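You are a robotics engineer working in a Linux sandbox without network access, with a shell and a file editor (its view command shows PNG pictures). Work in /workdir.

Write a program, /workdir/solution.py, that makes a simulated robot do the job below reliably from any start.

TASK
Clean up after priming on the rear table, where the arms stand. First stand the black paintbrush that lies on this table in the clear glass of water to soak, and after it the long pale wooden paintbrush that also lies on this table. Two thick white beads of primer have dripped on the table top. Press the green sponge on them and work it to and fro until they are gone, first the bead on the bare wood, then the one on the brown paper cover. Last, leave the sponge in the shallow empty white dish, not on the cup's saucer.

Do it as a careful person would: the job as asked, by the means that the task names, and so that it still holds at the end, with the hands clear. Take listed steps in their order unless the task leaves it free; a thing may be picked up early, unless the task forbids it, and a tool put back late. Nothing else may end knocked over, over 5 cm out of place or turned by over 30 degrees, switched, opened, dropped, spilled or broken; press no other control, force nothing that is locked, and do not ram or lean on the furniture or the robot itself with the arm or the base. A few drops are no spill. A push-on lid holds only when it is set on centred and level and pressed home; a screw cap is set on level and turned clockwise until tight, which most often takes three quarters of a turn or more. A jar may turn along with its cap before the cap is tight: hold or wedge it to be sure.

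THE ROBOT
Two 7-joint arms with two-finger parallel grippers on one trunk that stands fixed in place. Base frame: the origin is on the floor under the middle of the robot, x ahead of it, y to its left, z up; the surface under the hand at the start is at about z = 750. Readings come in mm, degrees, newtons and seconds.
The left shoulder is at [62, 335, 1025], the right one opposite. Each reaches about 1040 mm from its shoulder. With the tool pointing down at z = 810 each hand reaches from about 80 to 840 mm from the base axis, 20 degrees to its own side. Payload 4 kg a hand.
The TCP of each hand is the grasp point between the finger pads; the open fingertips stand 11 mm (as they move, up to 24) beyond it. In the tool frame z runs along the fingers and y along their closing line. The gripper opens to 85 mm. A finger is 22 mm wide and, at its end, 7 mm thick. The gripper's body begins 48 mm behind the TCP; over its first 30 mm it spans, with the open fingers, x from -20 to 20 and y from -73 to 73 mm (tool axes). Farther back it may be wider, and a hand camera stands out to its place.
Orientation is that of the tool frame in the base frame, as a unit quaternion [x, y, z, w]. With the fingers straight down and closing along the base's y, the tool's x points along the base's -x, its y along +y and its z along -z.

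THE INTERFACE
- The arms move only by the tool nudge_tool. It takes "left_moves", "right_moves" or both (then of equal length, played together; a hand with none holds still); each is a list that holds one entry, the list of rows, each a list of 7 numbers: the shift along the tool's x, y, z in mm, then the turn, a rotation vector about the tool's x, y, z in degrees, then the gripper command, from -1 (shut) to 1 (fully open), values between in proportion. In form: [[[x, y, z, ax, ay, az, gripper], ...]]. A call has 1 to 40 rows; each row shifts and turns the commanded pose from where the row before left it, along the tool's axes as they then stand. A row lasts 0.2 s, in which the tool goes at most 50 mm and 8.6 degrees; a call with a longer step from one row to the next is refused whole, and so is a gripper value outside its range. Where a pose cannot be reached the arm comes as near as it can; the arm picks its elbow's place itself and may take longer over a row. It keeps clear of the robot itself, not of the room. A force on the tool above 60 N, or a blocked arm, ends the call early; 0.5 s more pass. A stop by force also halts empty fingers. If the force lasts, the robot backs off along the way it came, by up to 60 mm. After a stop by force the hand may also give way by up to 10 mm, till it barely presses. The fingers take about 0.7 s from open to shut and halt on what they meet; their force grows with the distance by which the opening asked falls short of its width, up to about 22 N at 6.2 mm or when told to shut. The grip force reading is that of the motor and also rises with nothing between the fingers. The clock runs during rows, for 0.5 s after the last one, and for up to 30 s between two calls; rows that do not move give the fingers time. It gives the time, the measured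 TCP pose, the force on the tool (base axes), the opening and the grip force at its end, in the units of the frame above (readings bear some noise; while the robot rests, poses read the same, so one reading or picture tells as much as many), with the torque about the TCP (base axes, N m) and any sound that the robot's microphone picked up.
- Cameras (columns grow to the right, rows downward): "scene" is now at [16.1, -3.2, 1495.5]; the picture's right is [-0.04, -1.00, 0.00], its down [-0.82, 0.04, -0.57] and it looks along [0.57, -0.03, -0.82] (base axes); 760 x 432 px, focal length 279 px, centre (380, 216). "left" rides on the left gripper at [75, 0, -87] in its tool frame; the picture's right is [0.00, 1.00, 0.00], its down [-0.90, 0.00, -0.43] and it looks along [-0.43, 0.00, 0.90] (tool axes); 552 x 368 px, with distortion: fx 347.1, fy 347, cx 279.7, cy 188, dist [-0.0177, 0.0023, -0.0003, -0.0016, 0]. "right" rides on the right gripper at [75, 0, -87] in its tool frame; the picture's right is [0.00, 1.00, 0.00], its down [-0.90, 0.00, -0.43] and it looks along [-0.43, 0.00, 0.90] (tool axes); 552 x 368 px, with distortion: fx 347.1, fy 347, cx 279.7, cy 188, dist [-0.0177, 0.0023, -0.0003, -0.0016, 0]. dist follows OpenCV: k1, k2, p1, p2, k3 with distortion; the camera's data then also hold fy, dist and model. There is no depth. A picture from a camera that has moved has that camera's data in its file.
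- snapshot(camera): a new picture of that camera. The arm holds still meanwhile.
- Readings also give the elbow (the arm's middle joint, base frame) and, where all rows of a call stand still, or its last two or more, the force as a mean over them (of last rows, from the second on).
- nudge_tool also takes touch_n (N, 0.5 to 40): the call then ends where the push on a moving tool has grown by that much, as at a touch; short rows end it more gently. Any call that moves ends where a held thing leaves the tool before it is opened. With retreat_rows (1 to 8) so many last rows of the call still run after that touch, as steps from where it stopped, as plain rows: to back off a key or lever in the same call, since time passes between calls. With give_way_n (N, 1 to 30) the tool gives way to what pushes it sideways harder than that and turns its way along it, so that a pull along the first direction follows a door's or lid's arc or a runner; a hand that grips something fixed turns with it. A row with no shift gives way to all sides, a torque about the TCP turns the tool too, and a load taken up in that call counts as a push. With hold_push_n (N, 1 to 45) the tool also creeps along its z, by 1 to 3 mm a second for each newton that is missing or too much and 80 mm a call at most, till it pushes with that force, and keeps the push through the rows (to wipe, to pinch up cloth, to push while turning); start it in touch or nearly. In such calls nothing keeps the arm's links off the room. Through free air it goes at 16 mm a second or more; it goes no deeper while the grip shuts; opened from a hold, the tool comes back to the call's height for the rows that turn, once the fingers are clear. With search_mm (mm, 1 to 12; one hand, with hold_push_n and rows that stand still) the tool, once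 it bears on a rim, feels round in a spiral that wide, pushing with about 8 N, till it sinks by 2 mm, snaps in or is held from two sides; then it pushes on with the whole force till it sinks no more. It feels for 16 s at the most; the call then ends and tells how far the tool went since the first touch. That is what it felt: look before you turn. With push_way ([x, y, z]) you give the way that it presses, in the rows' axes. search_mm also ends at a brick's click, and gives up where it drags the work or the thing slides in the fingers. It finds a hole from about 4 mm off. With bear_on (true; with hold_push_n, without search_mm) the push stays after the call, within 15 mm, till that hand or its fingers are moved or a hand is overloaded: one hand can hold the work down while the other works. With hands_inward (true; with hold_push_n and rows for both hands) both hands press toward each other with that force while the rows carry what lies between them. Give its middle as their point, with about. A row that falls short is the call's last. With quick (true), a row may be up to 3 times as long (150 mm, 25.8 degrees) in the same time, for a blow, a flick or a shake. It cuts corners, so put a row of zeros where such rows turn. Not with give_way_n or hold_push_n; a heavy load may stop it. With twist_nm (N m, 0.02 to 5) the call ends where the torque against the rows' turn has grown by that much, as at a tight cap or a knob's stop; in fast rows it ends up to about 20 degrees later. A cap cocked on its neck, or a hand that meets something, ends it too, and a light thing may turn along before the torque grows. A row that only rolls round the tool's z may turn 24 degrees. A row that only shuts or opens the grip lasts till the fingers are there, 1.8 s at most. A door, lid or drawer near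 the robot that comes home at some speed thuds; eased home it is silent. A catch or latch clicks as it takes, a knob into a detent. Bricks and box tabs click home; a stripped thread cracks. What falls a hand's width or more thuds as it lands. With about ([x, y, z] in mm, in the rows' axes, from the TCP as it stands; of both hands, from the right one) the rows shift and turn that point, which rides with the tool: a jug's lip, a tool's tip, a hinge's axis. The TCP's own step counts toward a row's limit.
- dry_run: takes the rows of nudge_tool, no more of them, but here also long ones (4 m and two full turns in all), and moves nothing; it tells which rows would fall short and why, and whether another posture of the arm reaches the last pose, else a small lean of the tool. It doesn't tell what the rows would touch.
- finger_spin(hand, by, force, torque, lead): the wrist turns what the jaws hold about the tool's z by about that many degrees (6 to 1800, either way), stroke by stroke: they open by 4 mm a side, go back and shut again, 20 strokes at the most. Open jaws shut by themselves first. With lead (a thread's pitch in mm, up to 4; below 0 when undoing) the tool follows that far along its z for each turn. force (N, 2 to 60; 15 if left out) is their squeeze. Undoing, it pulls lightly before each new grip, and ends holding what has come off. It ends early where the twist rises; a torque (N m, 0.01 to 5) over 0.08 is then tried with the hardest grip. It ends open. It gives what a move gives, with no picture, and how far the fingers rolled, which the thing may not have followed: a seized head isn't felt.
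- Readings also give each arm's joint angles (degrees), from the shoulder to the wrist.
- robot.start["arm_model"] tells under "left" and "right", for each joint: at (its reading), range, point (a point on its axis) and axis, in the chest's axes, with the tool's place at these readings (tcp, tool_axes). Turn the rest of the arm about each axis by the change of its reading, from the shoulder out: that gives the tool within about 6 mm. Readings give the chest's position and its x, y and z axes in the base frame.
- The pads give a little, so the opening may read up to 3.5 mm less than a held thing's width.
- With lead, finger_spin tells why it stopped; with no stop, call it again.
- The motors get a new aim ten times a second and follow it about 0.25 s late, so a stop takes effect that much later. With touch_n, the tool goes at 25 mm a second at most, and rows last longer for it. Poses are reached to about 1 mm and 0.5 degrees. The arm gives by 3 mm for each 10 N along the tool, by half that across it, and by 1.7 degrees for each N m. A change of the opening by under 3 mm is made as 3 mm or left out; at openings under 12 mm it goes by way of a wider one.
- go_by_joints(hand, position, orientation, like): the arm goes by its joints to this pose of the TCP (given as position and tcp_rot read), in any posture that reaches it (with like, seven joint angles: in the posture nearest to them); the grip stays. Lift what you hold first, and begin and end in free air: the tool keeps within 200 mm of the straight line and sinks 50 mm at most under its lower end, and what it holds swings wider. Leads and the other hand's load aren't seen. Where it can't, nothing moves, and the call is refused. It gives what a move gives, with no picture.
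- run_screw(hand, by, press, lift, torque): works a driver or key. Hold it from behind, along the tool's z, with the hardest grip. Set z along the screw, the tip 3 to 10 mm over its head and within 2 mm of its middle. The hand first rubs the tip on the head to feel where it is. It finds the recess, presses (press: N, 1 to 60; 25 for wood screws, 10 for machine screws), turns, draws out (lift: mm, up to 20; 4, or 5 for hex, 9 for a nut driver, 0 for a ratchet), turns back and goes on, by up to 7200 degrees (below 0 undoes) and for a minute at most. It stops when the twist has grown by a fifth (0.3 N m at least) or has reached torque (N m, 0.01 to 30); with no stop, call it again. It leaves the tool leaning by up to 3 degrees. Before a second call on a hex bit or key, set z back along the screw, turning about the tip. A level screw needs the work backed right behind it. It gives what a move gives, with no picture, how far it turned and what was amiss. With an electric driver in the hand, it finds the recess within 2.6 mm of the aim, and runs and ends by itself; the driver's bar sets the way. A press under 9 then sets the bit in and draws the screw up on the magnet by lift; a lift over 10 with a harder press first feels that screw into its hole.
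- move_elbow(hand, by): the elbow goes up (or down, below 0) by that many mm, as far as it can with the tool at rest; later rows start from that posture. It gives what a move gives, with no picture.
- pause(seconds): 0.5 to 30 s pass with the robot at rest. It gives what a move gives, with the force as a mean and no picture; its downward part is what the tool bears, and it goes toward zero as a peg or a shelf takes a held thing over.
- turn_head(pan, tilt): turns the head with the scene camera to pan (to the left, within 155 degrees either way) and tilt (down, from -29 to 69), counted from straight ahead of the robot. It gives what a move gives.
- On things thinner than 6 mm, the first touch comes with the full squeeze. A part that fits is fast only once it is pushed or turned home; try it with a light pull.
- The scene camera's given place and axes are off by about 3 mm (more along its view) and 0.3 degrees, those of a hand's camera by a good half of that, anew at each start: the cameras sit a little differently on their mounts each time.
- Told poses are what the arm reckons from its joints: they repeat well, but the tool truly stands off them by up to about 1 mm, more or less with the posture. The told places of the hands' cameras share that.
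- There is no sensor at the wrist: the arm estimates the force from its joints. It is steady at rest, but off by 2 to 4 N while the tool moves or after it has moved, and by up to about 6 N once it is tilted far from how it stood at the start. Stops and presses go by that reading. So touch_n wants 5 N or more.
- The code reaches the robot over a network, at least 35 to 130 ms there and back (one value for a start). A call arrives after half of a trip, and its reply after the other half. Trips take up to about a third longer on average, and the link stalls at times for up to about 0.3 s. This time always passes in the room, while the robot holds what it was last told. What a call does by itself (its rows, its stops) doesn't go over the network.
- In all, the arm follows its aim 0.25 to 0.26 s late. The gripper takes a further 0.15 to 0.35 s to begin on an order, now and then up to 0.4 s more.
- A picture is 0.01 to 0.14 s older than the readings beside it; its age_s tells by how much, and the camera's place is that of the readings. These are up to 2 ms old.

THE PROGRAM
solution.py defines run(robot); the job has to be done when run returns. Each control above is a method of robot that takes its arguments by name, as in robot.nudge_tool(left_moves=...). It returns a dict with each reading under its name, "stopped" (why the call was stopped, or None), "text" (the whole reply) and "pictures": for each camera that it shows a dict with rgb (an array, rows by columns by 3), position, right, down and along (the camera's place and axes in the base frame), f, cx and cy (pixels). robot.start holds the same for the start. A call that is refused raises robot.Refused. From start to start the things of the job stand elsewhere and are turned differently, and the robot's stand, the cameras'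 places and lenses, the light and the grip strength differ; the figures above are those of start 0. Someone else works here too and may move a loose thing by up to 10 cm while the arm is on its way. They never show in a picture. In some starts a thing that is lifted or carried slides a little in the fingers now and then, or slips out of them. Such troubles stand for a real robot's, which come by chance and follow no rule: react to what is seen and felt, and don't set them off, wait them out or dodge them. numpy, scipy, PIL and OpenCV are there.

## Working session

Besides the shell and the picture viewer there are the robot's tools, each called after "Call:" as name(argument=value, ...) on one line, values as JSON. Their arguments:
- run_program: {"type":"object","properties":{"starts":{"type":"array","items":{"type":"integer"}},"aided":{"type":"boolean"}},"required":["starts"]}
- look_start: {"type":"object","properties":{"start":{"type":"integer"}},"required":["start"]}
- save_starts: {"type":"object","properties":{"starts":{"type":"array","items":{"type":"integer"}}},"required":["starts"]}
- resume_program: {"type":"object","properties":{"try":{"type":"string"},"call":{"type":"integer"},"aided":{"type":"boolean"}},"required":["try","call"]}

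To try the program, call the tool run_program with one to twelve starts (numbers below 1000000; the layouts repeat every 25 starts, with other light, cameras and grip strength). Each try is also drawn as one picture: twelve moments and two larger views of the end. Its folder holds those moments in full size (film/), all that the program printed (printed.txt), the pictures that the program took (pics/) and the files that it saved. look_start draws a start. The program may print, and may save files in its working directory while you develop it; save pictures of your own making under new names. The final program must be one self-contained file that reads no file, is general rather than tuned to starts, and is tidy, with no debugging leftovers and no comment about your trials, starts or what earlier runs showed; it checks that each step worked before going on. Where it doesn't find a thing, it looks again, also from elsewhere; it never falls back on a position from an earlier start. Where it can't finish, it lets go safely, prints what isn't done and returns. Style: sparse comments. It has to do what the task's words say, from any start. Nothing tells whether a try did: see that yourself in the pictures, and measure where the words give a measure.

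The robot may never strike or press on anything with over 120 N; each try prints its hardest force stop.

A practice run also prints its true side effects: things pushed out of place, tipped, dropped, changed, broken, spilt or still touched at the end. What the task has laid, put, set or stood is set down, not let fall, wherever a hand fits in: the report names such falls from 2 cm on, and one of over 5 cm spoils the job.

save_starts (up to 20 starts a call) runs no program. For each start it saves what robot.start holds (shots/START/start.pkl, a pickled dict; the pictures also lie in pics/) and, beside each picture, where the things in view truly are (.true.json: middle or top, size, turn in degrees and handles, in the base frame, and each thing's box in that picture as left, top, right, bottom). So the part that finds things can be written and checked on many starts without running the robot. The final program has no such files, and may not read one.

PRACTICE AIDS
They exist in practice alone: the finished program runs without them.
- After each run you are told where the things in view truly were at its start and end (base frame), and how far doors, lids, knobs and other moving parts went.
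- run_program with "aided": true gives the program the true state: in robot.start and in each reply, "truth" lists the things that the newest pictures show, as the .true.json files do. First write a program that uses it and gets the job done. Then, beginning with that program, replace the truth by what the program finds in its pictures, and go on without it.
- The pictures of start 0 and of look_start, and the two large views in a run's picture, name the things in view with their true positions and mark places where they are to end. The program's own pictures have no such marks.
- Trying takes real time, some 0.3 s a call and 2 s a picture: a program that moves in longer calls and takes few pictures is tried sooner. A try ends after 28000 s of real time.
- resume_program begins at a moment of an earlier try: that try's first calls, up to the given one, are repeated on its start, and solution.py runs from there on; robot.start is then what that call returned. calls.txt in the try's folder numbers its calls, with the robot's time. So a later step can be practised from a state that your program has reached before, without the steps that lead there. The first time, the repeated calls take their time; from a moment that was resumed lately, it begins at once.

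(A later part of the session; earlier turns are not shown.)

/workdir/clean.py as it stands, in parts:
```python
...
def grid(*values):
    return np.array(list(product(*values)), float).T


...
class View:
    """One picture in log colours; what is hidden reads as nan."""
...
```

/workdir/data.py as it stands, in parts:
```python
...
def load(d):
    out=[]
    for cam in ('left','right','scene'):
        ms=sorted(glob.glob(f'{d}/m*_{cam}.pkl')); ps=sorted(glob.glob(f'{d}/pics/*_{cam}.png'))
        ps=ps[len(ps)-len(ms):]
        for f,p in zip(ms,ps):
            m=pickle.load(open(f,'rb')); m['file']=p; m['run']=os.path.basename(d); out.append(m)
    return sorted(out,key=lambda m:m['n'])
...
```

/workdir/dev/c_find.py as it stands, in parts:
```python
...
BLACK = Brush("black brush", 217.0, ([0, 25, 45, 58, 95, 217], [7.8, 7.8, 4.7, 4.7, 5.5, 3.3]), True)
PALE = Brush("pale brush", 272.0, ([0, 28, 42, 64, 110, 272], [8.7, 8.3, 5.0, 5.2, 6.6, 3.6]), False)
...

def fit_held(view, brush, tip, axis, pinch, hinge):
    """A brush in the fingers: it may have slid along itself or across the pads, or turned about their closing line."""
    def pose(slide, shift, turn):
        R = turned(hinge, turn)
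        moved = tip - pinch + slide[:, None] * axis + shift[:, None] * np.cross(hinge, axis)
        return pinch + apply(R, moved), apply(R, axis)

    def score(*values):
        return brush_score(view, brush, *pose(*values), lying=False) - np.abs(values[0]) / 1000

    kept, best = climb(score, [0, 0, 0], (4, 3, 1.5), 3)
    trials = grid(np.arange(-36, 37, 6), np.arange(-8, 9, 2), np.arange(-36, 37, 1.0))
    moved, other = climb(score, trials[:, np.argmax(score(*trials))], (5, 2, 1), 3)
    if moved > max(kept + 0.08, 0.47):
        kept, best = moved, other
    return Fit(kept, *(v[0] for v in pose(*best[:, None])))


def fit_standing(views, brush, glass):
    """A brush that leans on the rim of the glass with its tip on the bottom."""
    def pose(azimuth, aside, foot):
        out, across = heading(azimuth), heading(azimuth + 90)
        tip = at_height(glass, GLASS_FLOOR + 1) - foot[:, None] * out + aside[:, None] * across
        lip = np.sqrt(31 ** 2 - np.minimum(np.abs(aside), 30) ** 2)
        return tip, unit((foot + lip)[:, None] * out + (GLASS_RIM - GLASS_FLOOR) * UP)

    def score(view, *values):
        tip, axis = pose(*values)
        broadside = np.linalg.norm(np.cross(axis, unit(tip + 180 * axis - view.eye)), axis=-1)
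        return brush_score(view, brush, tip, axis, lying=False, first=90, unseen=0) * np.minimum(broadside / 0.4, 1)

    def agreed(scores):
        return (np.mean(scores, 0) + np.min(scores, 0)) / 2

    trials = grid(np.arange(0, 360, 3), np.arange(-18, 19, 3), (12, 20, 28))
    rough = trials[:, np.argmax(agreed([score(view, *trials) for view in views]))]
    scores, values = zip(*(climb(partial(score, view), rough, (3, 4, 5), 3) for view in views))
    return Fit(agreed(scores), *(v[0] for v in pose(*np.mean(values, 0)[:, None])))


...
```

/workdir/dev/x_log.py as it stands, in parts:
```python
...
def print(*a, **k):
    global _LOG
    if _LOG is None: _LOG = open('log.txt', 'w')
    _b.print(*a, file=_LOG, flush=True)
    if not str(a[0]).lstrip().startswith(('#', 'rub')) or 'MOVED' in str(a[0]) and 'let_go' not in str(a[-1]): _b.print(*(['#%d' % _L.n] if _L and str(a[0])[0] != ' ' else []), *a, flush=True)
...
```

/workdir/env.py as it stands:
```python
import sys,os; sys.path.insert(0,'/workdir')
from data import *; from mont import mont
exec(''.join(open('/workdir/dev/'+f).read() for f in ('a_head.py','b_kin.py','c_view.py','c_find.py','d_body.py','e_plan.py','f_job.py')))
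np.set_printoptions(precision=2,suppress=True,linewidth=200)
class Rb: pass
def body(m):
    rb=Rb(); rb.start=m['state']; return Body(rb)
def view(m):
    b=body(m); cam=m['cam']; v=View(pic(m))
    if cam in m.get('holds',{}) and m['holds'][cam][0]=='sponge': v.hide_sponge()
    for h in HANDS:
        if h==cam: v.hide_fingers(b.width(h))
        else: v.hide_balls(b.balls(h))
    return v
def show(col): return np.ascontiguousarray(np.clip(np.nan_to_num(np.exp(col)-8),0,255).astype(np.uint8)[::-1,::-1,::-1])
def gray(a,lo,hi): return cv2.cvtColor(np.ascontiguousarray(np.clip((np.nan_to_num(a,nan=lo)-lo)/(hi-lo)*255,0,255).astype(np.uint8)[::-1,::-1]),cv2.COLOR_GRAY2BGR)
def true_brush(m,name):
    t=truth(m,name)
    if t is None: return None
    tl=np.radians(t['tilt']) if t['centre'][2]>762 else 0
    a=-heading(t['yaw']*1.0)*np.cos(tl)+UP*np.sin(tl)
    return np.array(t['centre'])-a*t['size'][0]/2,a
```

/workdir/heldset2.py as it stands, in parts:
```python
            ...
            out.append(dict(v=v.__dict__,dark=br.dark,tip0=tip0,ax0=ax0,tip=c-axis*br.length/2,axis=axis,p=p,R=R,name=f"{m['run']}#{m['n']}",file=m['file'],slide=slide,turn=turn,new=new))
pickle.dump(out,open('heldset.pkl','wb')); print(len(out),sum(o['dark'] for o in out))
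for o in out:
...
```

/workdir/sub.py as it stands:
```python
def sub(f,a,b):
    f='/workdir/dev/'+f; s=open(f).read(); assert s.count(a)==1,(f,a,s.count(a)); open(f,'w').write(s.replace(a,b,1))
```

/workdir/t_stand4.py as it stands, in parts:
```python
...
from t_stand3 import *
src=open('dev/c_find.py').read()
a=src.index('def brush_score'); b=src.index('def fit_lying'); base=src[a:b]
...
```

```bash
cd /workdir && cat > t_held2.py <<'E'
from env import *
import env,warnings; warnings.simplefilter('ignore')
from multiprocessing import Pool
S=pickle.load(open('heldset.pkl','rb'))
def mk(d):
    v=View.__new__(View); v.__dict__.update(d); v.image=d['image'].astype(np.float32); return v
src=open('dev/c_find.py').read(); src=src[src.index('def fit_held'):src.index('def fit_standing')]
def var(*subs):
    s=src
    for a,b in subs:
        assert a in s; s=s.replace(a,b)
    g=dict(vars(env)); exec(s,g); return g['fit_held']
V={'now':var(),'quad':var(('np.abs(values[0]) / 1000','(values[0] / 70) ** 2'),('np.arange(-36, 37, 6)','np.arange(-18, 19, 6)')),
 'quad50':var(('np.abs(values[0]) / 1000','(values[0] / 50) ** 2'),('np.arange(-36, 37, 6)','np.arange(-12, 13, 6)'))}
def one(i):
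    o=S[i]; v=mk(o['v']); br=BLACK if o['dark'] else PALE; r=[]
    for f in V.values():
        x=f(v,br,o['tip0'],o['ax0'],o['p']+18*o['R'][:,2],o['R'][:,1]); e=x.tip-o['tip']
        r.append((x.score,e@o['axis'],np.linalg.norm(e-(e@o['axis'])*o['axis'])))
    return r
R=np.array(Pool(2).map(one,range(len(S))))
for k,name in enumerate(V):
    r=R[:,k]; ok=np.array([abs(o['slide'])<30 for o in S])
    print(name,'score',np.sort(r[ok,0])[:6],'along',np.sort(np.abs(r[ok,1]))[-8:],'across',np.sort(r[ok,2])[-6:])
    print('   ',[(S[i]['name'],r[i].round(2).tolist(),round(S[i]['slide']),round(S[i]['turn'])) for i in np.argsort(-np.hypot(r[:,1],r[:,2]))[:6]])
E
export OMP_NUM_THREADS=1 OPENBLAS_NUM_THREADS=1; time python t_held2.py
```

```text
now score [0.28 0.31 0.32 0.41 0.43 0.45] along [14.15 15.51 18.94 20.2  22.03 26.28 39.27 39.27] across [32.94 36.93 41.41 42.4  43.28 44.85]
    [('009_start32#67', [0.43, -61.01, 2.11], 60, 0), ('009_start34#115', [0.6, 14.15, 44.85], 0, -14), ('011_start60#77', [0.66, 2.82, 43.28], 2, -5), ('008_start4#89', [0.57, 5.65, 42.4], 0, 5), ('011_start62#77', [0.67, 7.44, 41.41], 3, -5), ('014_start46#98', [0.49, 39.27, 14.93], 4, 29)]
quad score [0.18 0.28 0.31 0.32 0.41 0.44] along [ 7.44  7.81 10.02 10.59 11.18 14.15 18.94 20.42] across [36.93 41.41 42.4  43.28 44.85 72.48]
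    [('014_start46#98', [0.18, 20.42, 72.48], 4, 29), ('009_start32#67', [0.43, -61.01, 2.11], 60, 0), ('009_start32#76', [0.5, -57.5, 19.19], 60, 4), ('009_start32#71', [0.39, -57.33, 3.78], 60, 0), ('009_start34#115', [0.6, 14.15, 44.85], 0, -14), ('011_start60#77', [0.67, 2.82, 43.28], 2, -5)]
quad50 score [0.18 0.28 0.31 0.32 0.41 0.43] along [ 6.99  7.19  7.44  7.54 10.02 10.59 14.15 20.42] across [36.93 41.41 42.4  43.28 44.85 72.48]
    [('014_start46#98', [0.18, 20.42, 72.48], 4, 29), ('009_start32#67', [0.43, -61.01, 2.11], 60, 0), ('009_start32#76', [0.49, -57.5, 19.19], 60, 4), ('009_start32#71', [0.39, -59.36, 4.4], 60, 0), ('009_start34#115', [0.6, 14.15, 44.85], 0, -14), ('011_start60#77', [0.66, 2.82, 43.28], 2, -5)]
real	0m43.023s
user	1m13.690s
sys	0m11.084s
```

```bash
cd /workdir && python - <<'E'
from sub import sub
sub('c_find.py','lying=False) - np.abs(values[0]) / 1000','lying=False) - (values[0] / 55) ** 2')
sub('c_find.py','grid(np.arange(-36, 37, 6), np.arange(-8, 9, 2)','grid(np.arange(-18, 19, 6), np.arange(-8, 9, 2)')
E
grep -h "NO ROUTE\|NO POSE\|stopped\|dry \[" runs/014*/log.txt | cut -c1-200; grep -c go_by_joints runs/014*/log.txt | tr '\n' ' '; grep -h "fit_standing pale" runs/014*/log.txt | sed 's/.*(\(0\.[0-9]*\) .*/\1/' | sort -n | tr '\n' ' '; grep -h "confirm.*-> None" runs/014*/log.txt | cut -c1-150
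```

```text
#87 NO ROUTE right park dry runs 0 goals 7 q [ 61.7  52.5 -32.3 107.3 113.9  85.4  14.8]
#86 NO ROUTE right park dry runs 0 goals 7 q [ 70.3  59.  -26.9  96.1 100.9  95.8   9.2]
runs/014_start40/log.txt:1 runs/014_start41/log.txt:4 runs/014_start42/log.txt:1 runs/014_start43/log.txt:3 runs/014_start44/log.txt:2 runs/014_start45/log.txt:2 runs/014_start46/log.txt:4 runs/014_start47/log.txt:2 runs/014_start48/log.txt:2 runs/014_start49/log.txt:2 runs/014_start68/log.txt:2 runs/014_start70/log.txt:3 0.34 0.37 0.38 0.38 0.39 0.46 0.47 0.47 0.48 0.49 0.50 0.51 0.54 0.54 0.55 0.55 0.55 0.55 0.57 0.58 0.59 0.63 0.66 0.68 
```

View /workdir/view/b.png

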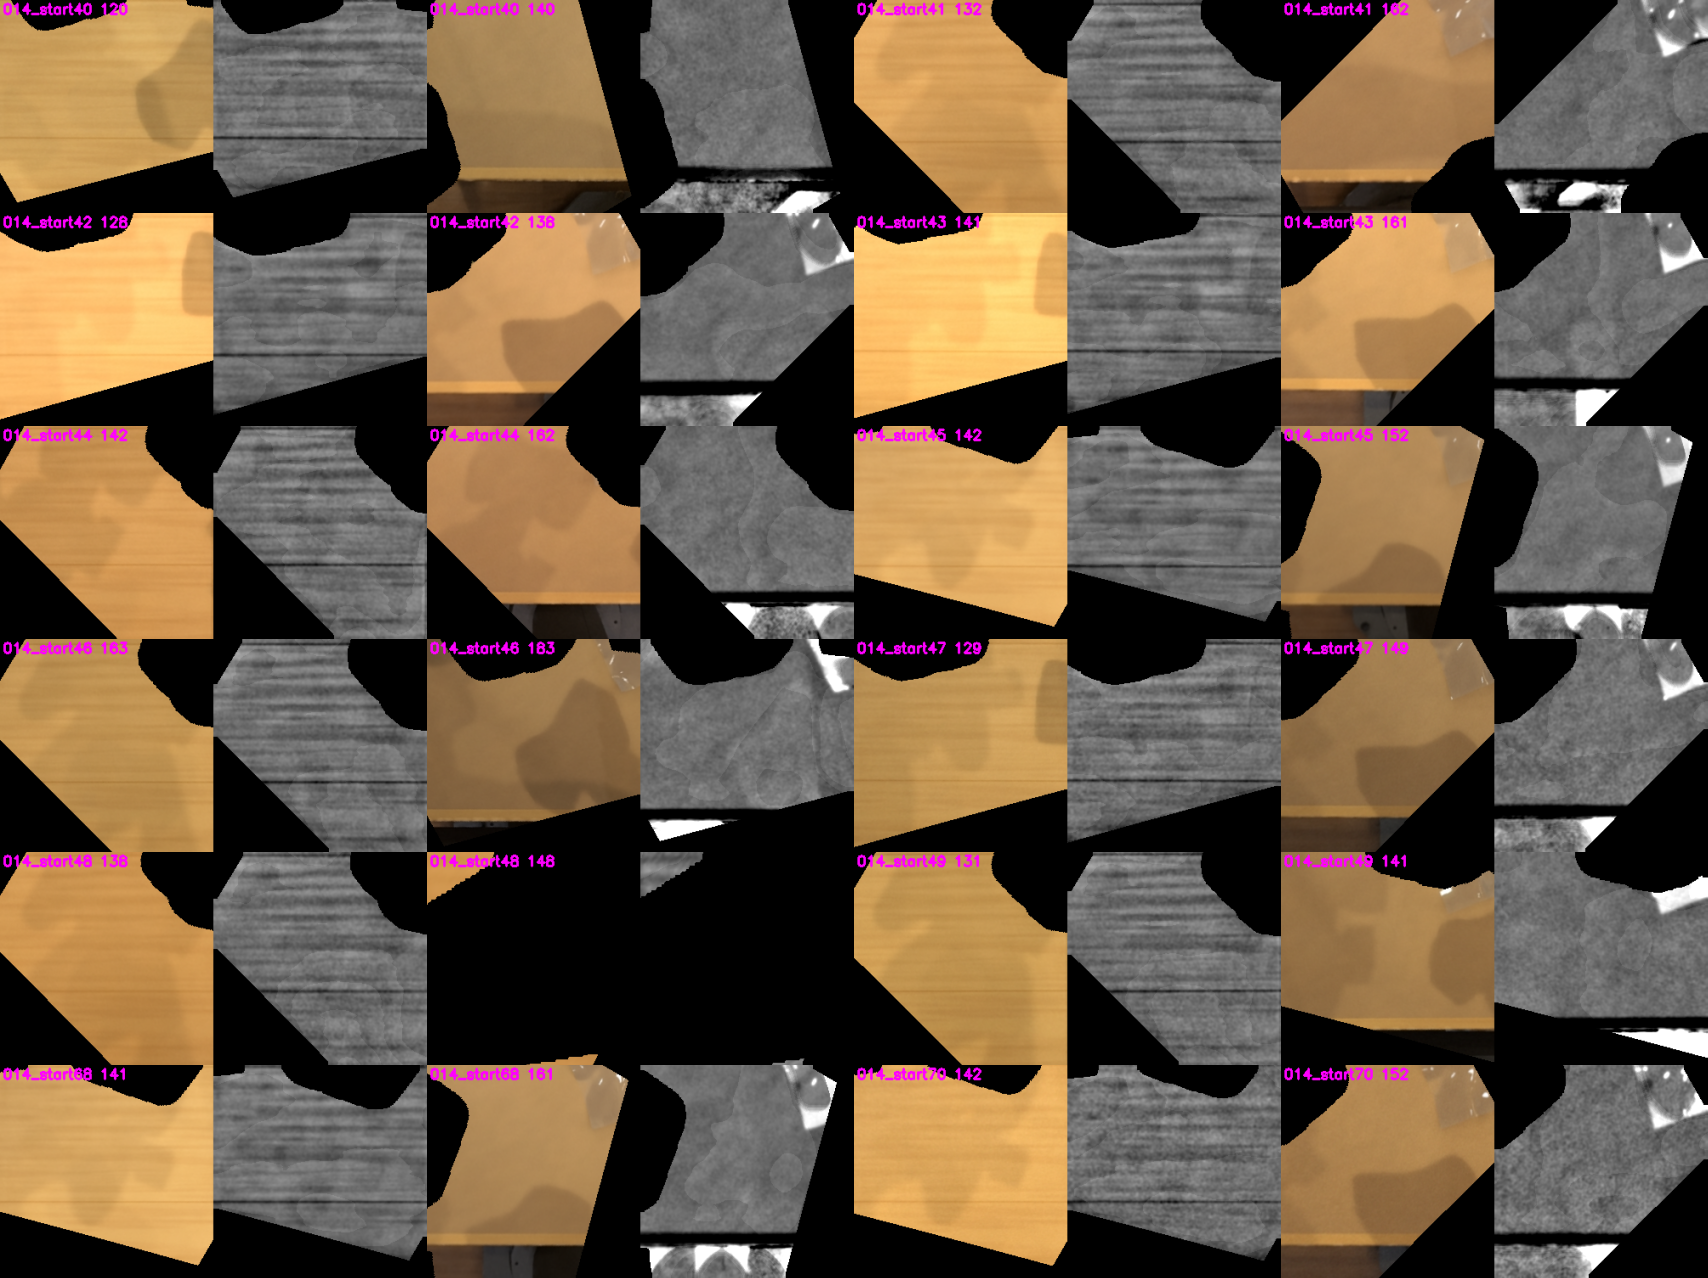

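```bash
cd /workdir && cat build.sh && ./build.sh && wc -l solution.py && awk 'length>120' solution.py | head && ls runs | tail -20
```

```text
#!/bin/sh
cd /workdir/dev
cat a_head.py b_kin.py c_view.py c_find.py d_body.py e_plan.py f_job.py > ../clean.py
if [ "$1" = dev ]; then cat ../clean.py x_log.py > ../solution.py; else cp ../clean.py ../solution.py; fi
python -m pyflakes ../clean.py 2>/dev/null; python -c "import ast;ast.parse(open('../solution.py').read())"; wc -l ../solution.py
1473 ../solution.py
1473 solution.py
012_start20
012_start21
012_start22
012_start23
012_start24
013_start17
013_start18
013_start20
014_start40
014_start41
014_start42
014_start43
014_start44
014_start45
014_start46
014_start47
014_start48
014_start49
014_start68
014_start70
```

```bash
cd /workdir && sed -n 1,520p solution.py
```

```text
"""Stand two paintbrushes in the water glass, wipe up two beads of primer, leave the sponge in the dish."""
from collections import namedtuple
from contextlib import suppress
from functools import partial
from itertools import product

import cv2
import numpy as np
from scipy.spatial.transform import Rotation

HANDS = ("left", "right")
OTHER = {"left": "right", "right": "left"}
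SIDE = {"left": 1.0, "right": -1.0}
UP = np.array([0.0, 0.0, 1.0])

# Lengths are in mm, angles in degrees.
TABLE = 750.0
GLASS_RIM, GLASS_FLOOR, GLASS_RADIUS = TABLE + 92, TABLE + 9, 38.5
SPONGE_SIZE = np.array([92.0, 64.0, 31.0])
DISH_RIM, DISH_SEAT, DISH_RADIUS = TABLE + 15, TABLE + 11, 55.0
ROLL_TOP, ROLL_RADIUS = TABLE + 225, 55.0
CAMERA_AT = np.array([75.0, 0.0, -87.0])
CAMERA_AXES = np.array([[0.0, 1.0, 0.0], [-0.903, 0.0, -0.43], [-0.43, 0.0, 0.903]])
NO_BALLS = np.zeros((0, 4))


class Trouble(Exception):
    """A step did not work."""


class Slip(Trouble):
    """What a hand held has left it."""


class OutOfSight(Trouble):
    """No hand can bring its camera to a place."""


def unit(v):
    v = np.asarray(v, float)
    return v / np.maximum(np.linalg.norm(v, axis=-1, keepdims=True), 1e-9)


def heading(degrees):
    a = np.radians(degrees)
    return np.stack([np.cos(a), np.sin(a), np.zeros_like(a)], -1)


def turned(axis, degrees):
    v = np.asarray(axis, float) * np.radians(degrees)[..., None]
    return Rotation.from_rotvec(v.reshape(-1, 3)).as_matrix().reshape(v.shape + (3,))


def rotvec(R):
    return Rotation.from_matrix(R.reshape(-1, 3, 3)).as_rotvec().reshape(R.shape[:-1])


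def flip(R):
    return np.swapaxes(R, -1, -2)


def apply(R, v):
    return (R @ np.asarray(v, float)[..., None])[..., 0]


def frame(x, z):
    x, z = np.broadcast_arrays(x, unit(z))
    y = unit(np.cross(z, x))
    return np.stack([np.cross(y, z), y, z], -1)


def at_height(p, z):
    return np.array([p[0], p[1], z], float)


def level(v):
    return v * [1, 1, 0]


def apart(p, q):
    return np.linalg.norm(level(p - q), axis=-1)


def cheapest(cost, count):
    return np.argsort(cost)[:min(count, np.isfinite(cost).sum())]


def grid(*values):
    return np.array(list(product(*values)), float).T


def finger_reach(opening):
    return np.interp(opening, [17, 30, 43, 60, 85], [24.2, 23.6, 22.1, 18.9, 11.0])


# ---------------------------------------------------------------- arm model and paths

def hand_balls(opening):
    """Balls (x, y, z, radius) that cover the hand, in the tool frame; the first four are the finger pads."""
    w, tip = opening / 2, finger_reach(opening)
    pads = [(0, s * (w + 3), z, 11) for z in (tip - 11, tip - 28) for s in (1, -1)]
    links = [(0, s * y, z, 20) for y, z in ((w + 12, tip - 50), (34 + 0.45 * w, -64)) for s in (1, -1)]
    body = [(0, 0, -72, 30), (0, 0, -105, 42), (0, 0, -150, 46), (0, 0, -205, 46), (0, 0, -260, 48)]
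    cameras = [(78, 0, -98, 27), (52, 0, -125, 24), (52, 25, -165, 30), (52, -25, -165, 30)]
    return np.array(pads + links + body + cameras, float)


class Arm:
    """Kinematics of one arm, for many postures at once."""

    def __init__(self, start, hand):
        model = start["arm_model"][hand]
        axes, origin = np.array(start["chest axes"]), np.array(start["chest position"])
        self.side = SIDE[hand]
        self.at = np.array(model["at"])
        self.low, self.high = np.array(model["range"]).T
        self.points = np.array(model["point"]) @ axes + origin
        self.axes = unit(np.array(model["axis"]) @ axes)
        self.tcp = np.array(model["tcp"]) @ axes + origin
        x, _, z = np.array(model["tool_axes"]) @ axes
        self.rot = frame(x, z)
        self.cross = np.array([np.cross(np.eye(3), w) for w in self.axes])
        self.shoulder = self.points[1]
        self.wrist_back = np.linalg.norm(self.points[5] - self.tcp)

    def forward(self, q):
        turn = np.radians(q - self.at)
        R = np.broadcast_to(np.eye(3), q.shape[:-1] + (3, 3))
        t = np.zeros(q.shape[:-1] + (3,))
        points, axes = [], []
        for i, K in enumerate(self.cross):
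            points.append(R @ self.points[i] + t)
            axes.append(R @ self.axes[i])
            a = turn[..., i, None, None]
            R = R @ (np.eye(3) + np.sin(a) * K + (1 - np.cos(a)) * (K @ K))
            t = points[-1] - R @ self.points[i]
        return R @ self.tcp + t, R @ self.rot, np.stack(points, -2), np.stack(axes, -2)

    def solve(self, q, p, R, steps):
        """Damped least squares from q; spare motion lifts the elbow and eases joints off their ends."""
        for step in range(steps + 1):
            tcp, rot, points, axes = self.forward(q)
            error = np.concatenate([(p - tcp) / 300, 0.5 * np.cross(flip(rot), flip(R)).sum(-2)], -1)
            if step == steps:
                return q, 300 * np.linalg.norm(error, axis=-1)
            J = flip(np.concatenate([np.cross(axes, tcp[:, None] - points) / 300, axes], -1))
            wish = np.zeros_like(q)
            if step == 0:
                wish[:, :3] = np.cross(axes[:, :3], points[:, 3:4] - points[:, :3]) @ [0, self.side * 4e-4, 1e-3]
                wish += 0.01 * (np.clip(self.low + 25 - q, 0, None) - np.clip(q - self.high + 25, 0, None))
            rest = (error - apply(J, wish))[..., None]
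            move = wish + (flip(J) @ np.linalg.solve(J @ flip(J) + 1e-3 * np.eye(6), rest))[..., 0]
            move /= np.maximum(1, np.abs(move).max(-1, keepdims=True) / 0.35)
            q = np.clip(q + np.degrees(move), self.low + 3, self.high - 3)

    def track(self, q, P, R):
        """Postures along paths (path, step, ...), and each path's worst miss."""
        q = np.broadcast_to(q, (len(P), 7))
        postures, worst = [], np.zeros(len(P))
        for k in range(P.shape[1]):
            q, miss = self.solve(q, P[:, k], R[:, k], 4)
            postures.append(q)
            worst = np.maximum(worst, miss)
        return np.stack(postures, 1), worst

    def stretch(self, p, R):
        return np.linalg.norm(p - self.wrist_back * R[..., 2] - self.shoulder, axis=-1)

    def strain(self, Q):
        """Cost of postures near a joint's end, of much joint travel, and of ending with the wrist bent backward."""
        room = np.minimum(Q - self.low, self.high - Q).min(1)
        tight = np.clip(1 - room / [30, 20, 30, 18, 35, 18, 40], 0, None)
        backward = np.clip((20 - Q[:, -1, 5]) / 60, 0, 1)
        return 4 * (tight ** 2).sum(-1) + np.abs(np.diff(Q, axis=1)).sum((1, 2)) / 400 + 2.5 * backward

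    def balls(self, q, opening):
        """Centres and radii of balls that cover the hand and the arm."""
        tcp, rot, points, _ = self.forward(q)
        hand = hand_balls(opening)
        share = np.linspace(0, 1, 6)[:, None]
        links = [points[..., a:a + 1, :] * (1 - share) + points[..., b:b + 1, :] * share for a, b in ((3, 5), (1, 3))]
        centres = np.concatenate([tcp[..., None, :] + hand[:, :3] @ flip(rot)] + links, -2)
        return centres, np.concatenate([hand[:, 3], np.full(6, 52.0), np.full(6, 58.0)])


def sweep(p0, R0, p1, R1, steps, long_way=False, arch=0.0):
    """Poses after (p0, R0) up to (p1, R1): the tool's z swings the short way and the tool rolls either way round."""
    p0, p1 = np.broadcast_arrays(np.atleast_2d(p0), np.atleast_2d(p1))
    R0, R1 = np.broadcast_to(R0, p0.shape + (3,)), np.broadcast_to(R1, p0.shape + (3,))
    z0, z1 = R0[..., 2], R1[..., 2]
    axis = unit(np.cross(z0, z1))
    swing = np.degrees(np.arccos(np.clip((z0 * z1).sum(-1), -1, 1)))
    left = flip(turned(axis, swing) @ R0) @ R1
    roll = np.degrees(np.arctan2(left[:, 1, 0], left[:, 0, 0]))
    roll = np.where(long_way, roll - np.copysign(360, roll), roll)
    t = np.arange(1, steps + 1) / steps
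    P = p0[:, None] + t[:, None] * (p1 - p0)[:, None]
    P[..., 2] += np.reshape(arch, (-1, 1)) * np.sin(np.pi * t) ** 0.7
    return P, turned(axis[:, None], swing[:, None] * t) @ R0[:, None] @ turned(UP, roll[:, None] * t)


def joined(*legs):
    return tuple(np.concatenate(part, 1) for part in zip(*legs))


def gap_to_balls(centres, radii, balls):
    """Least gap between the last axis of given balls and other balls (x, y, z, radius)."""
    gap = np.full(centres.shape[:-1], 1e3)
    for ball in balls:
        gap = np.minimum(gap, np.linalg.norm(centres - ball[:3], axis=-1) - ball[3])
    return (gap - radii).min(-1)


def gap_to_post(centres, radii, middle, radius, top):
    out = np.linalg.norm(centres[..., :2] - middle[:2], axis=-1) - radius
    over = centres[..., 2] - top
    gap = np.hypot(np.maximum(out, 0), np.maximum(over, 0)) + np.minimum(np.maximum(out, over), 0)
    return (gap - radii).min(-1)


def gap_to_lines(a, b, balls):
    way, offset = (b - a)[..., None, :], balls[:, :3] - a[..., None, :]
    share = np.clip((offset * way).sum(-1) / (way * way).sum(-1), 0.1, 1)
    return (np.linalg.norm(offset - share[..., None] * way, axis=-1) - balls[:, 3]).min(-1)


# ---------------------------------------------------------------- pictures

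class View:
    """One picture in log colours; what is hidden reads as nan."""

    def __init__(self, picture):
        self.eye = np.array(picture["position"], float)
        self.axes = np.array([picture["right"], picture["down"], picture["along"]], float)
        self.f = np.array([picture["f"], picture.get("fy", picture["f"])])
        self.centre = np.array([picture["cx"], picture["cy"]]) - 0.5
        self.dist = picture.get("dist", np.zeros(5))
        self.image = np.log(picture["rgb"].astype(np.float32) + 8)

    def hide(self, shapes):
        mask = np.zeros(self.image.shape[:2], np.uint8)
        for corners in shapes:
            cv2.fillConvexPoly(mask, cv2.convexHull(self.project(corners).astype(np.int32)), 1)
        self.image[mask > 0] = np.nan

    def hide_balls(self, balls, margin=0.0):
        balls = balls[(balls[:, :3] - self.eye) @ self.axes[2] > balls[:, 3] + 10]
        facing = frame(self.axes[0] + 0.1 * self.axes[1], balls[:, :3] - self.eye)
        rings = heading(np.arange(0, 360, 30)) @ flip(facing)
        self.hide(balls[:, None, :3] + (balls[:, None, 3:] + margin) * rings)

    def hide_fingers(self, opening):
        w, tip = opening / 2 - 2, finger_reach(opening) + 3
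        parts = [((w, w + 11), (tip, tip - 42)), ((w, w + 20), (tip - 22, tip - 48)),
                 ((w, w + 42), (tip - 44, -50)), ((0, 75), (-46, -60))]
        boxes = [grid((-14, 14), side * np.array(y), z).T for y, z in parts for side in (1, -1)]
        self.hide(self.eye + (np.array(boxes) - CAMERA_AT) @ CAMERA_AXES.T @ self.axes)

    def hide_sponge(self):
        """Hides what is green, and tells its share of the picture."""
        green = is_green(cv2.blur(self.image, (3, 3))).astype(np.uint8)
        green = cv2.morphologyEx(green, cv2.MORPH_OPEN, np.ones((7, 7)))
        self.image[cv2.dilate(green, np.ones((9, 9))) > 0] = np.nan
        return green.mean()

    def project(self, points):
        local = (points - self.eye) @ self.axes.T
        x, y = np.moveaxis(np.clip(local[..., :2] / np.maximum(local[..., 2:], 1), -3, 3), -1, 0)
        k1, k2, p1, p2, _ = self.dist
        r2 = x * x + y * y
        gain = 1 + k1 * r2 + k2 * r2 * r2
        bent = [x * gain + 2 * p1 * x * y + p2 * (r2 + 2 * x * x), y * gain + 2 * p2 * x * y + p1 * (r2 + 2 * y * y)]
        return np.stack(bent, -1) * self.f + self.centre

    def grain(self, point):
        """Size of a pixel at that point."""
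        return (point - self.eye) @ self.axes[2] / self.f[0]

    def sample(self, points):
        pixels = self.project(points).astype(np.float32).reshape(-1, points.shape[-2], 2)
        colours = cv2.remap(self.image, pixels, None, cv2.INTER_LINEAR, borderValue=(np.nan,) * 3)
        return colours.reshape(points.shape)

    def plan(self, middle, half, step):
        """Points of a level square around middle, and their colours."""
        ticks = np.arange(-half, half + step / 2, step)
        points = middle + np.stack(np.meshgrid(ticks, ticks, [0], indexing="ij"), -1)[:, :, 0]
        return points, self.sample(points)

# ---------------------------------------------------------------- finding things

# A brush's axis runs from its bristles to its handle; its outline is the half width along that axis.
Brush = namedtuple("Brush", "name length outline dark")
BLACK = Brush("black brush", 217.0, ([0, 25, 45, 58, 95, 217], [7.8, 7.8, 4.7, 4.7, 5.5, 3.3]), True)
PALE = Brush("pale brush", 272.0, ([0, 28, 42, 64, 110, 272], [8.7, 8.3, 5.0, 5.2, 6.6, 3.6]), False)
HEAD_LENGTH = 64
Find = namedtuple("Find", "score at axis")
Fit = namedtuple("Fit", "score tip axis")


def brightness(colours):
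    return colours.mean(-1)


def whiteness(colours):
    return colours[..., 2] - (colours[..., 0] + colours[..., 1]) / 2


def unlike(difference):
    return np.abs(brightness(difference)) + np.abs(whiteness(difference))


def is_green(colours):
    return colours @ [-1.0, 1.15, -0.15] > 0.11


def surround(values, size):
    """Running median, with the unseen parts filled in."""
    middle = np.nanmedian(values) if np.isfinite(values).any() else 0.0
    coded = np.clip((np.nan_to_num(values, nan=middle) - middle) * 80 + 128, 0, 255).astype(np.uint8)
    return (cv2.medianBlur(coded, int(size) | 1) - 128.0) / 80 + middle


def peaks(values, spacing, count):
    values = np.nan_to_num(values, nan=-9).astype(np.float32)
    top = np.argwhere((values >= cv2.dilate(values, np.ones((spacing, spacing)))) & (values > 0))
    return top[np.argsort(-values[tuple(top.T)])[:count]]


def in_reach(points):
    return (np.hypot(points[..., 0] - 60, np.abs(points[..., 1]) - 330) < 930) & (points[..., 0] > 140)


def climb(score, start, spans, rounds=4):
    """Best values of a few parameters, on grids that close in."""
    best, spans = np.array(start, float), np.array(spans, float)
    for _ in range(rounds):
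        trials = best + grid(*[np.linspace(-span, span, 7) for span in spans]).T
        scores = score(*trials.T)
        best, spans = trials[np.argmax(scores)], spans / 2.2
    return scores.max(), best


def brush_score(view, brush, tip, axis, lying=True, first=2.0, unseen=0.25):
    """How well brushes with these tips and axes fit the picture, up to 1."""
    tip, axis = np.broadcast_arrays(np.atleast_2d(tip), np.atleast_2d(axis))
    along = np.concatenate([np.arange(first, brush.length - 12, 6), brush.length + np.array([-8, -3, 3, 8]), [-3, -8]])
    spine = tip[:, None] + along[:, None] * axis[:, None]
    across = unit(np.cross(axis[:, None], spine - view.eye))
    half = np.interp(along, *brush.outline)
    blur = np.clip(1.1 * view.grain(spine), 1.4, 3.5)
    inner, outer = np.maximum(half - blur, 0), half + blur
    handle = along > HEAD_LENGTH
    if not lying:
        # The flat bristles may be seen edge on.
        inner = inner * handle
    elif not brush.dark:
        inner, outer = np.where(handle, 0.3 * half, 0.8 * inner), np.where(handle, half + 0.5 * blur, outer + 1)

    def sides(offset):
        return np.stack([view.sample(spine + sign * offset[..., None] * across) for sign in (1, -1)])

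    on, off = sides(inner), sides(outer)
    weight = np.ones(len(along))
    if brush.dark:
        fit = np.tanh(brightness(off - on) / (0.8 if lying else 0.4))
    elif lying:
        too_white = np.clip((whiteness(on - sides(outer + 9)).max(0) - 0.14) / 0.12, 0, 1)
        fit = np.where(handle, np.tanh(brightness(on - off) / 0.12) - too_white, np.tanh(whiteness(on - off) / 0.22))
        weight[~handle] = 2.2
    else:
        # In the air the pale brush may be lighter or darker than what is behind it, but is of one colour.
        fit = np.tanh(np.maximum(unlike(on - off) - 1.4 * unlike(sides(outer + 1.5 * blur) - off), 0) / 0.1)
        fit = np.where(np.isnan(fit), 0.7 * fit[::-1], fit)
        colour = np.ma.masked_invalid(np.fmax(*on))
        odd = (colour - np.ma.median(colour[:, handle], 1, keepdims=True)).filled(0)
        fit *= np.where(handle, np.exp(-(np.abs(brightness(odd)) / 0.6 + np.abs(whiteness(odd)) / 0.2) ** 2), 1)
    fit = np.nan_to_num(np.maximum(0.8 * fit.min(0) + 0.2 * fit.max(0), -0.2), nan=unseen)
    beyond = (along < 0) | (along > brush.length)
    weight[beyond] *= -1
    weight[-2:] *= first < 10
    return np.where(beyond, np.maximum(fit, 0), fit) @ weight / weight[~beyond].sum()


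def fit_lying(view, brush, middle, axis, spans, unseen=0.25):
    """The best fit of a lying brush within spans (along, across, turn) of a guess."""
    def pose(ahead, aside, turn):
        return middle + ahead[:, None] * axis + aside[:, None] * np.cross(UP, axis), apply(turned(UP, turn), axis)

    def score(*values):
        at, way = pose(*values)
        return brush_score(view, brush, at - way * brush.length / 2, way, unseen=unseen)

    best, values = climb(score, [0, 0, 0], spans)
    return Find(best, *(v[0] for v in pose(*values[:, None])))


def fit_held(view, brush, tip, axis, pinch, hinge):
    """A brush in the fingers: it may have slid along itself or across the pads, or turned about their closing line."""
    def pose(slide, shift, turn):
        R = turned(hinge, turn)
        moved = tip - pinch + slide[:, None] * axis + shift[:, None] * np.cross(hinge, axis)
        return pinch + apply(R, moved), apply(R, axis)

    def score(*values):
        return brush_score(view, brush, *pose(*values), lying=False) - (values[0] / 55) ** 2

    kept, best = climb(score, [0, 0, 0], (4, 3, 1.5), 3)
    trials = grid(np.arange(-18, 19, 6), np.arange(-8, 9, 2), np.arange(-36, 37, 1.0))
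    moved, other = climb(score, trials[:, np.argmax(score(*trials))], (5, 2, 1), 3)
    if moved > max(kept + 0.08, 0.47):
        kept, best = moved, other
    return Fit(kept, *(v[0] for v in pose(*best[:, None])))


def fit_standing(views, brush, glass):
    """A brush that leans on the rim of the glass with its tip on the bottom."""
    def pose(azimuth, aside, foot):
        out, across = heading(azimuth), heading(azimuth + 90)
        tip = at_height(glass, GLASS_FLOOR + 1) - foot[:, None] * out + aside[:, None] * across
        lip = np.sqrt(31 ** 2 - np.minimum(np.abs(aside), 30) ** 2)
        return tip, unit((foot + lip)[:, None] * out + (GLASS_RIM - GLASS_FLOOR) * UP)

    def score(view, *values):
        tip, axis = pose(*values)
        broadside = np.linalg.norm(np.cross(axis, unit(tip + 180 * axis - view.eye)), axis=-1)
        return brush_score(view, brush, tip, axis, lying=False, first=90, unseen=0) * np.minimum(broadside / 0.4, 1)

    def agreed(scores):
        return (np.mean(scores, 0) + np.min(scores, 0)) / 2

    trials = grid(np.arange(0, 360, 3), np.arange(-18, 19, 3), (12, 20, 28))
    rough = trials[:, np.argmax(agreed([score(view, *trials) for view in views]))]
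    scores, values = zip(*(climb(partial(score, view), rough, (3, 4, 5), 3) for view in views))
    return Fit(agreed(scores), *(v[0] for v in pose(*np.mean(values, 0)[:, None])))


def find_brushes(brush, view, middle, half):
    points, colours = view.plan(at_height(middle, TABLE + 5.5), half, 2.0)
    cue = -brightness(colours) if brush.dark else whiteness(colours)
    cue = np.nan_to_num(cue - surround(cue, 21))
    cue = cv2.GaussianBlur(cue, (0, 0), 2) - 0.8 * np.maximum(cv2.GaussianBlur(cue, (0, 0), 9), 0)
    seeds = points[tuple(peaks(np.where(in_reach(points), cue, 0), 15, 60).T)]
    if not len(seeds):
        return []
    axes = heading(np.arange(0, 360, 2.0))
    scores = np.array([brush_score(view, brush, seed - 35 * axes, axes, unseen=0) for seed in seeds])
    finds = []
    for i in np.argsort(-scores.max(1))[:6]:
        axis = axes[np.argmax(scores[i])]
        rough = fit_lying(view, brush, seeds[i] + (brush.length / 2 - 35) * axis, axis, (20, 6, 3))
        ahead, way = grid(np.arange(-120, 121, 4), (1, -1))
        middles, ways = rough.at + ahead[:, None] * rough.axis, way[:, None] * rough.axis
        k = np.argmax(brush_score(view, brush, middles - ways * brush.length / 2, ways))
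        finds.append(fit_lying(view, brush, middles[k], ways[k], (6, 2, 1.5)))
    return finds


def find_rings(view, middle, half, radius, width, cue, count=3):
    """Circles of this radius about which cue(inside, on, outside) holds all round."""
    def scan(middle, half, step):
        pad = int((radius + 3 * width) / step) + 2
        points, colours = view.plan(middle, (int(half / step) + pad) * step, step)
        n = len(points) - 2 * pad
        total, seen = np.zeros((2, n, n))
        for way in heading(np.arange(0, 360, 10.0))[:, :2]:
            corners = [pad + np.round(way * r / step).astype(int) for r in (radius - width, radius, radius + width)]
            value = cue(*(colours[i:i + n, j:j + n] for i, j in corners))
            total += np.nan_to_num(np.clip(value, -0.3, 1))
            seen += np.isfinite(value)
        return points[pad:-pad, pad:-pad], total / (0.5 * np.maximum(seen, 18) + 18)

    points, score = scan(middle, half, 1.7)
    finds = []
    for i, j in peaks(np.where(in_reach(points), score, 0), 21, count):
        near, fine = scan(points[i, j], 7, 0.5)
        share = np.maximum(fine - 0.93 * fine.max(), 0) + 1e-9
        finds.append(Find(fine.max(), np.average(near.reshape(-1, 3), 0, share.ravel()), heading(0.0)))
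    return finds


def find_glasses(view, middle, half):
    def dark_rim(inside, on, outside):
        return np.tanh(np.minimum(brightness(inside - on), brightness(outside - on)) / 0.25)
    return find_rings(view, at_height(middle, GLASS_RIM - 1), half, GLASS_RADIUS, 4.0, dark_rim)


def find_dishes(view, middle, half):
    def white_edge(inside, _, outside):
        return np.tanh(whiteness(inside - outside) / 0.4)
    return find_rings(view, at_height(middle, DISH_RIM), half, DISH_RADIUS, 3.5, white_edge)


def find_rolls(view, middle, half):
    def white_top(core, paper, outside):
        return np.tanh(np.minimum(brightness(paper - core) / 0.6, (paper - outside)[..., 2] / 0.2))
    return find_rings(view, at_height(middle, ROLL_TOP), half, 36.0, 25.0, white_top)


def blobs(mask, points, least, most):
    step = points[1, 0, 0] - points[0, 0, 0]
    mask = cv2.morphologyEx(mask.astype(np.uint8), cv2.MORPH_OPEN, np.ones((3, 3)))
    count, labels, stats, _ = cv2.connectedComponentsWithStats(mask)
    for i in range(1, count):
        if least < stats[i, 4] * step ** 2 < most and in_reach(points[labels == i].mean(0)):
            yield labels == i, stats[i, 4] * step ** 2


def ring_round(mask, inner, outer):
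    distance = cv2.distanceTransform((~mask).astype(np.uint8), cv2.DIST_L2, 3)
    return (distance > inner) & (distance <= outer)


def find_sponges(view, middle, half, base=TABLE):
    """Green boxes; the outline seen is that of the top face together with the bottom face."""
    top = base + SPONGE_SIZE[2]
    points, colours = view.plan(at_height(middle, top), half, 1.0)
    ways, finds = heading(np.arange(0, 360, 10.0)), []
    shrink = (view.eye[2] - top) / (view.eye[2] - base - 2)
    for mask, _ in blobs(is_green(colours), points, 2200, 14000):
```

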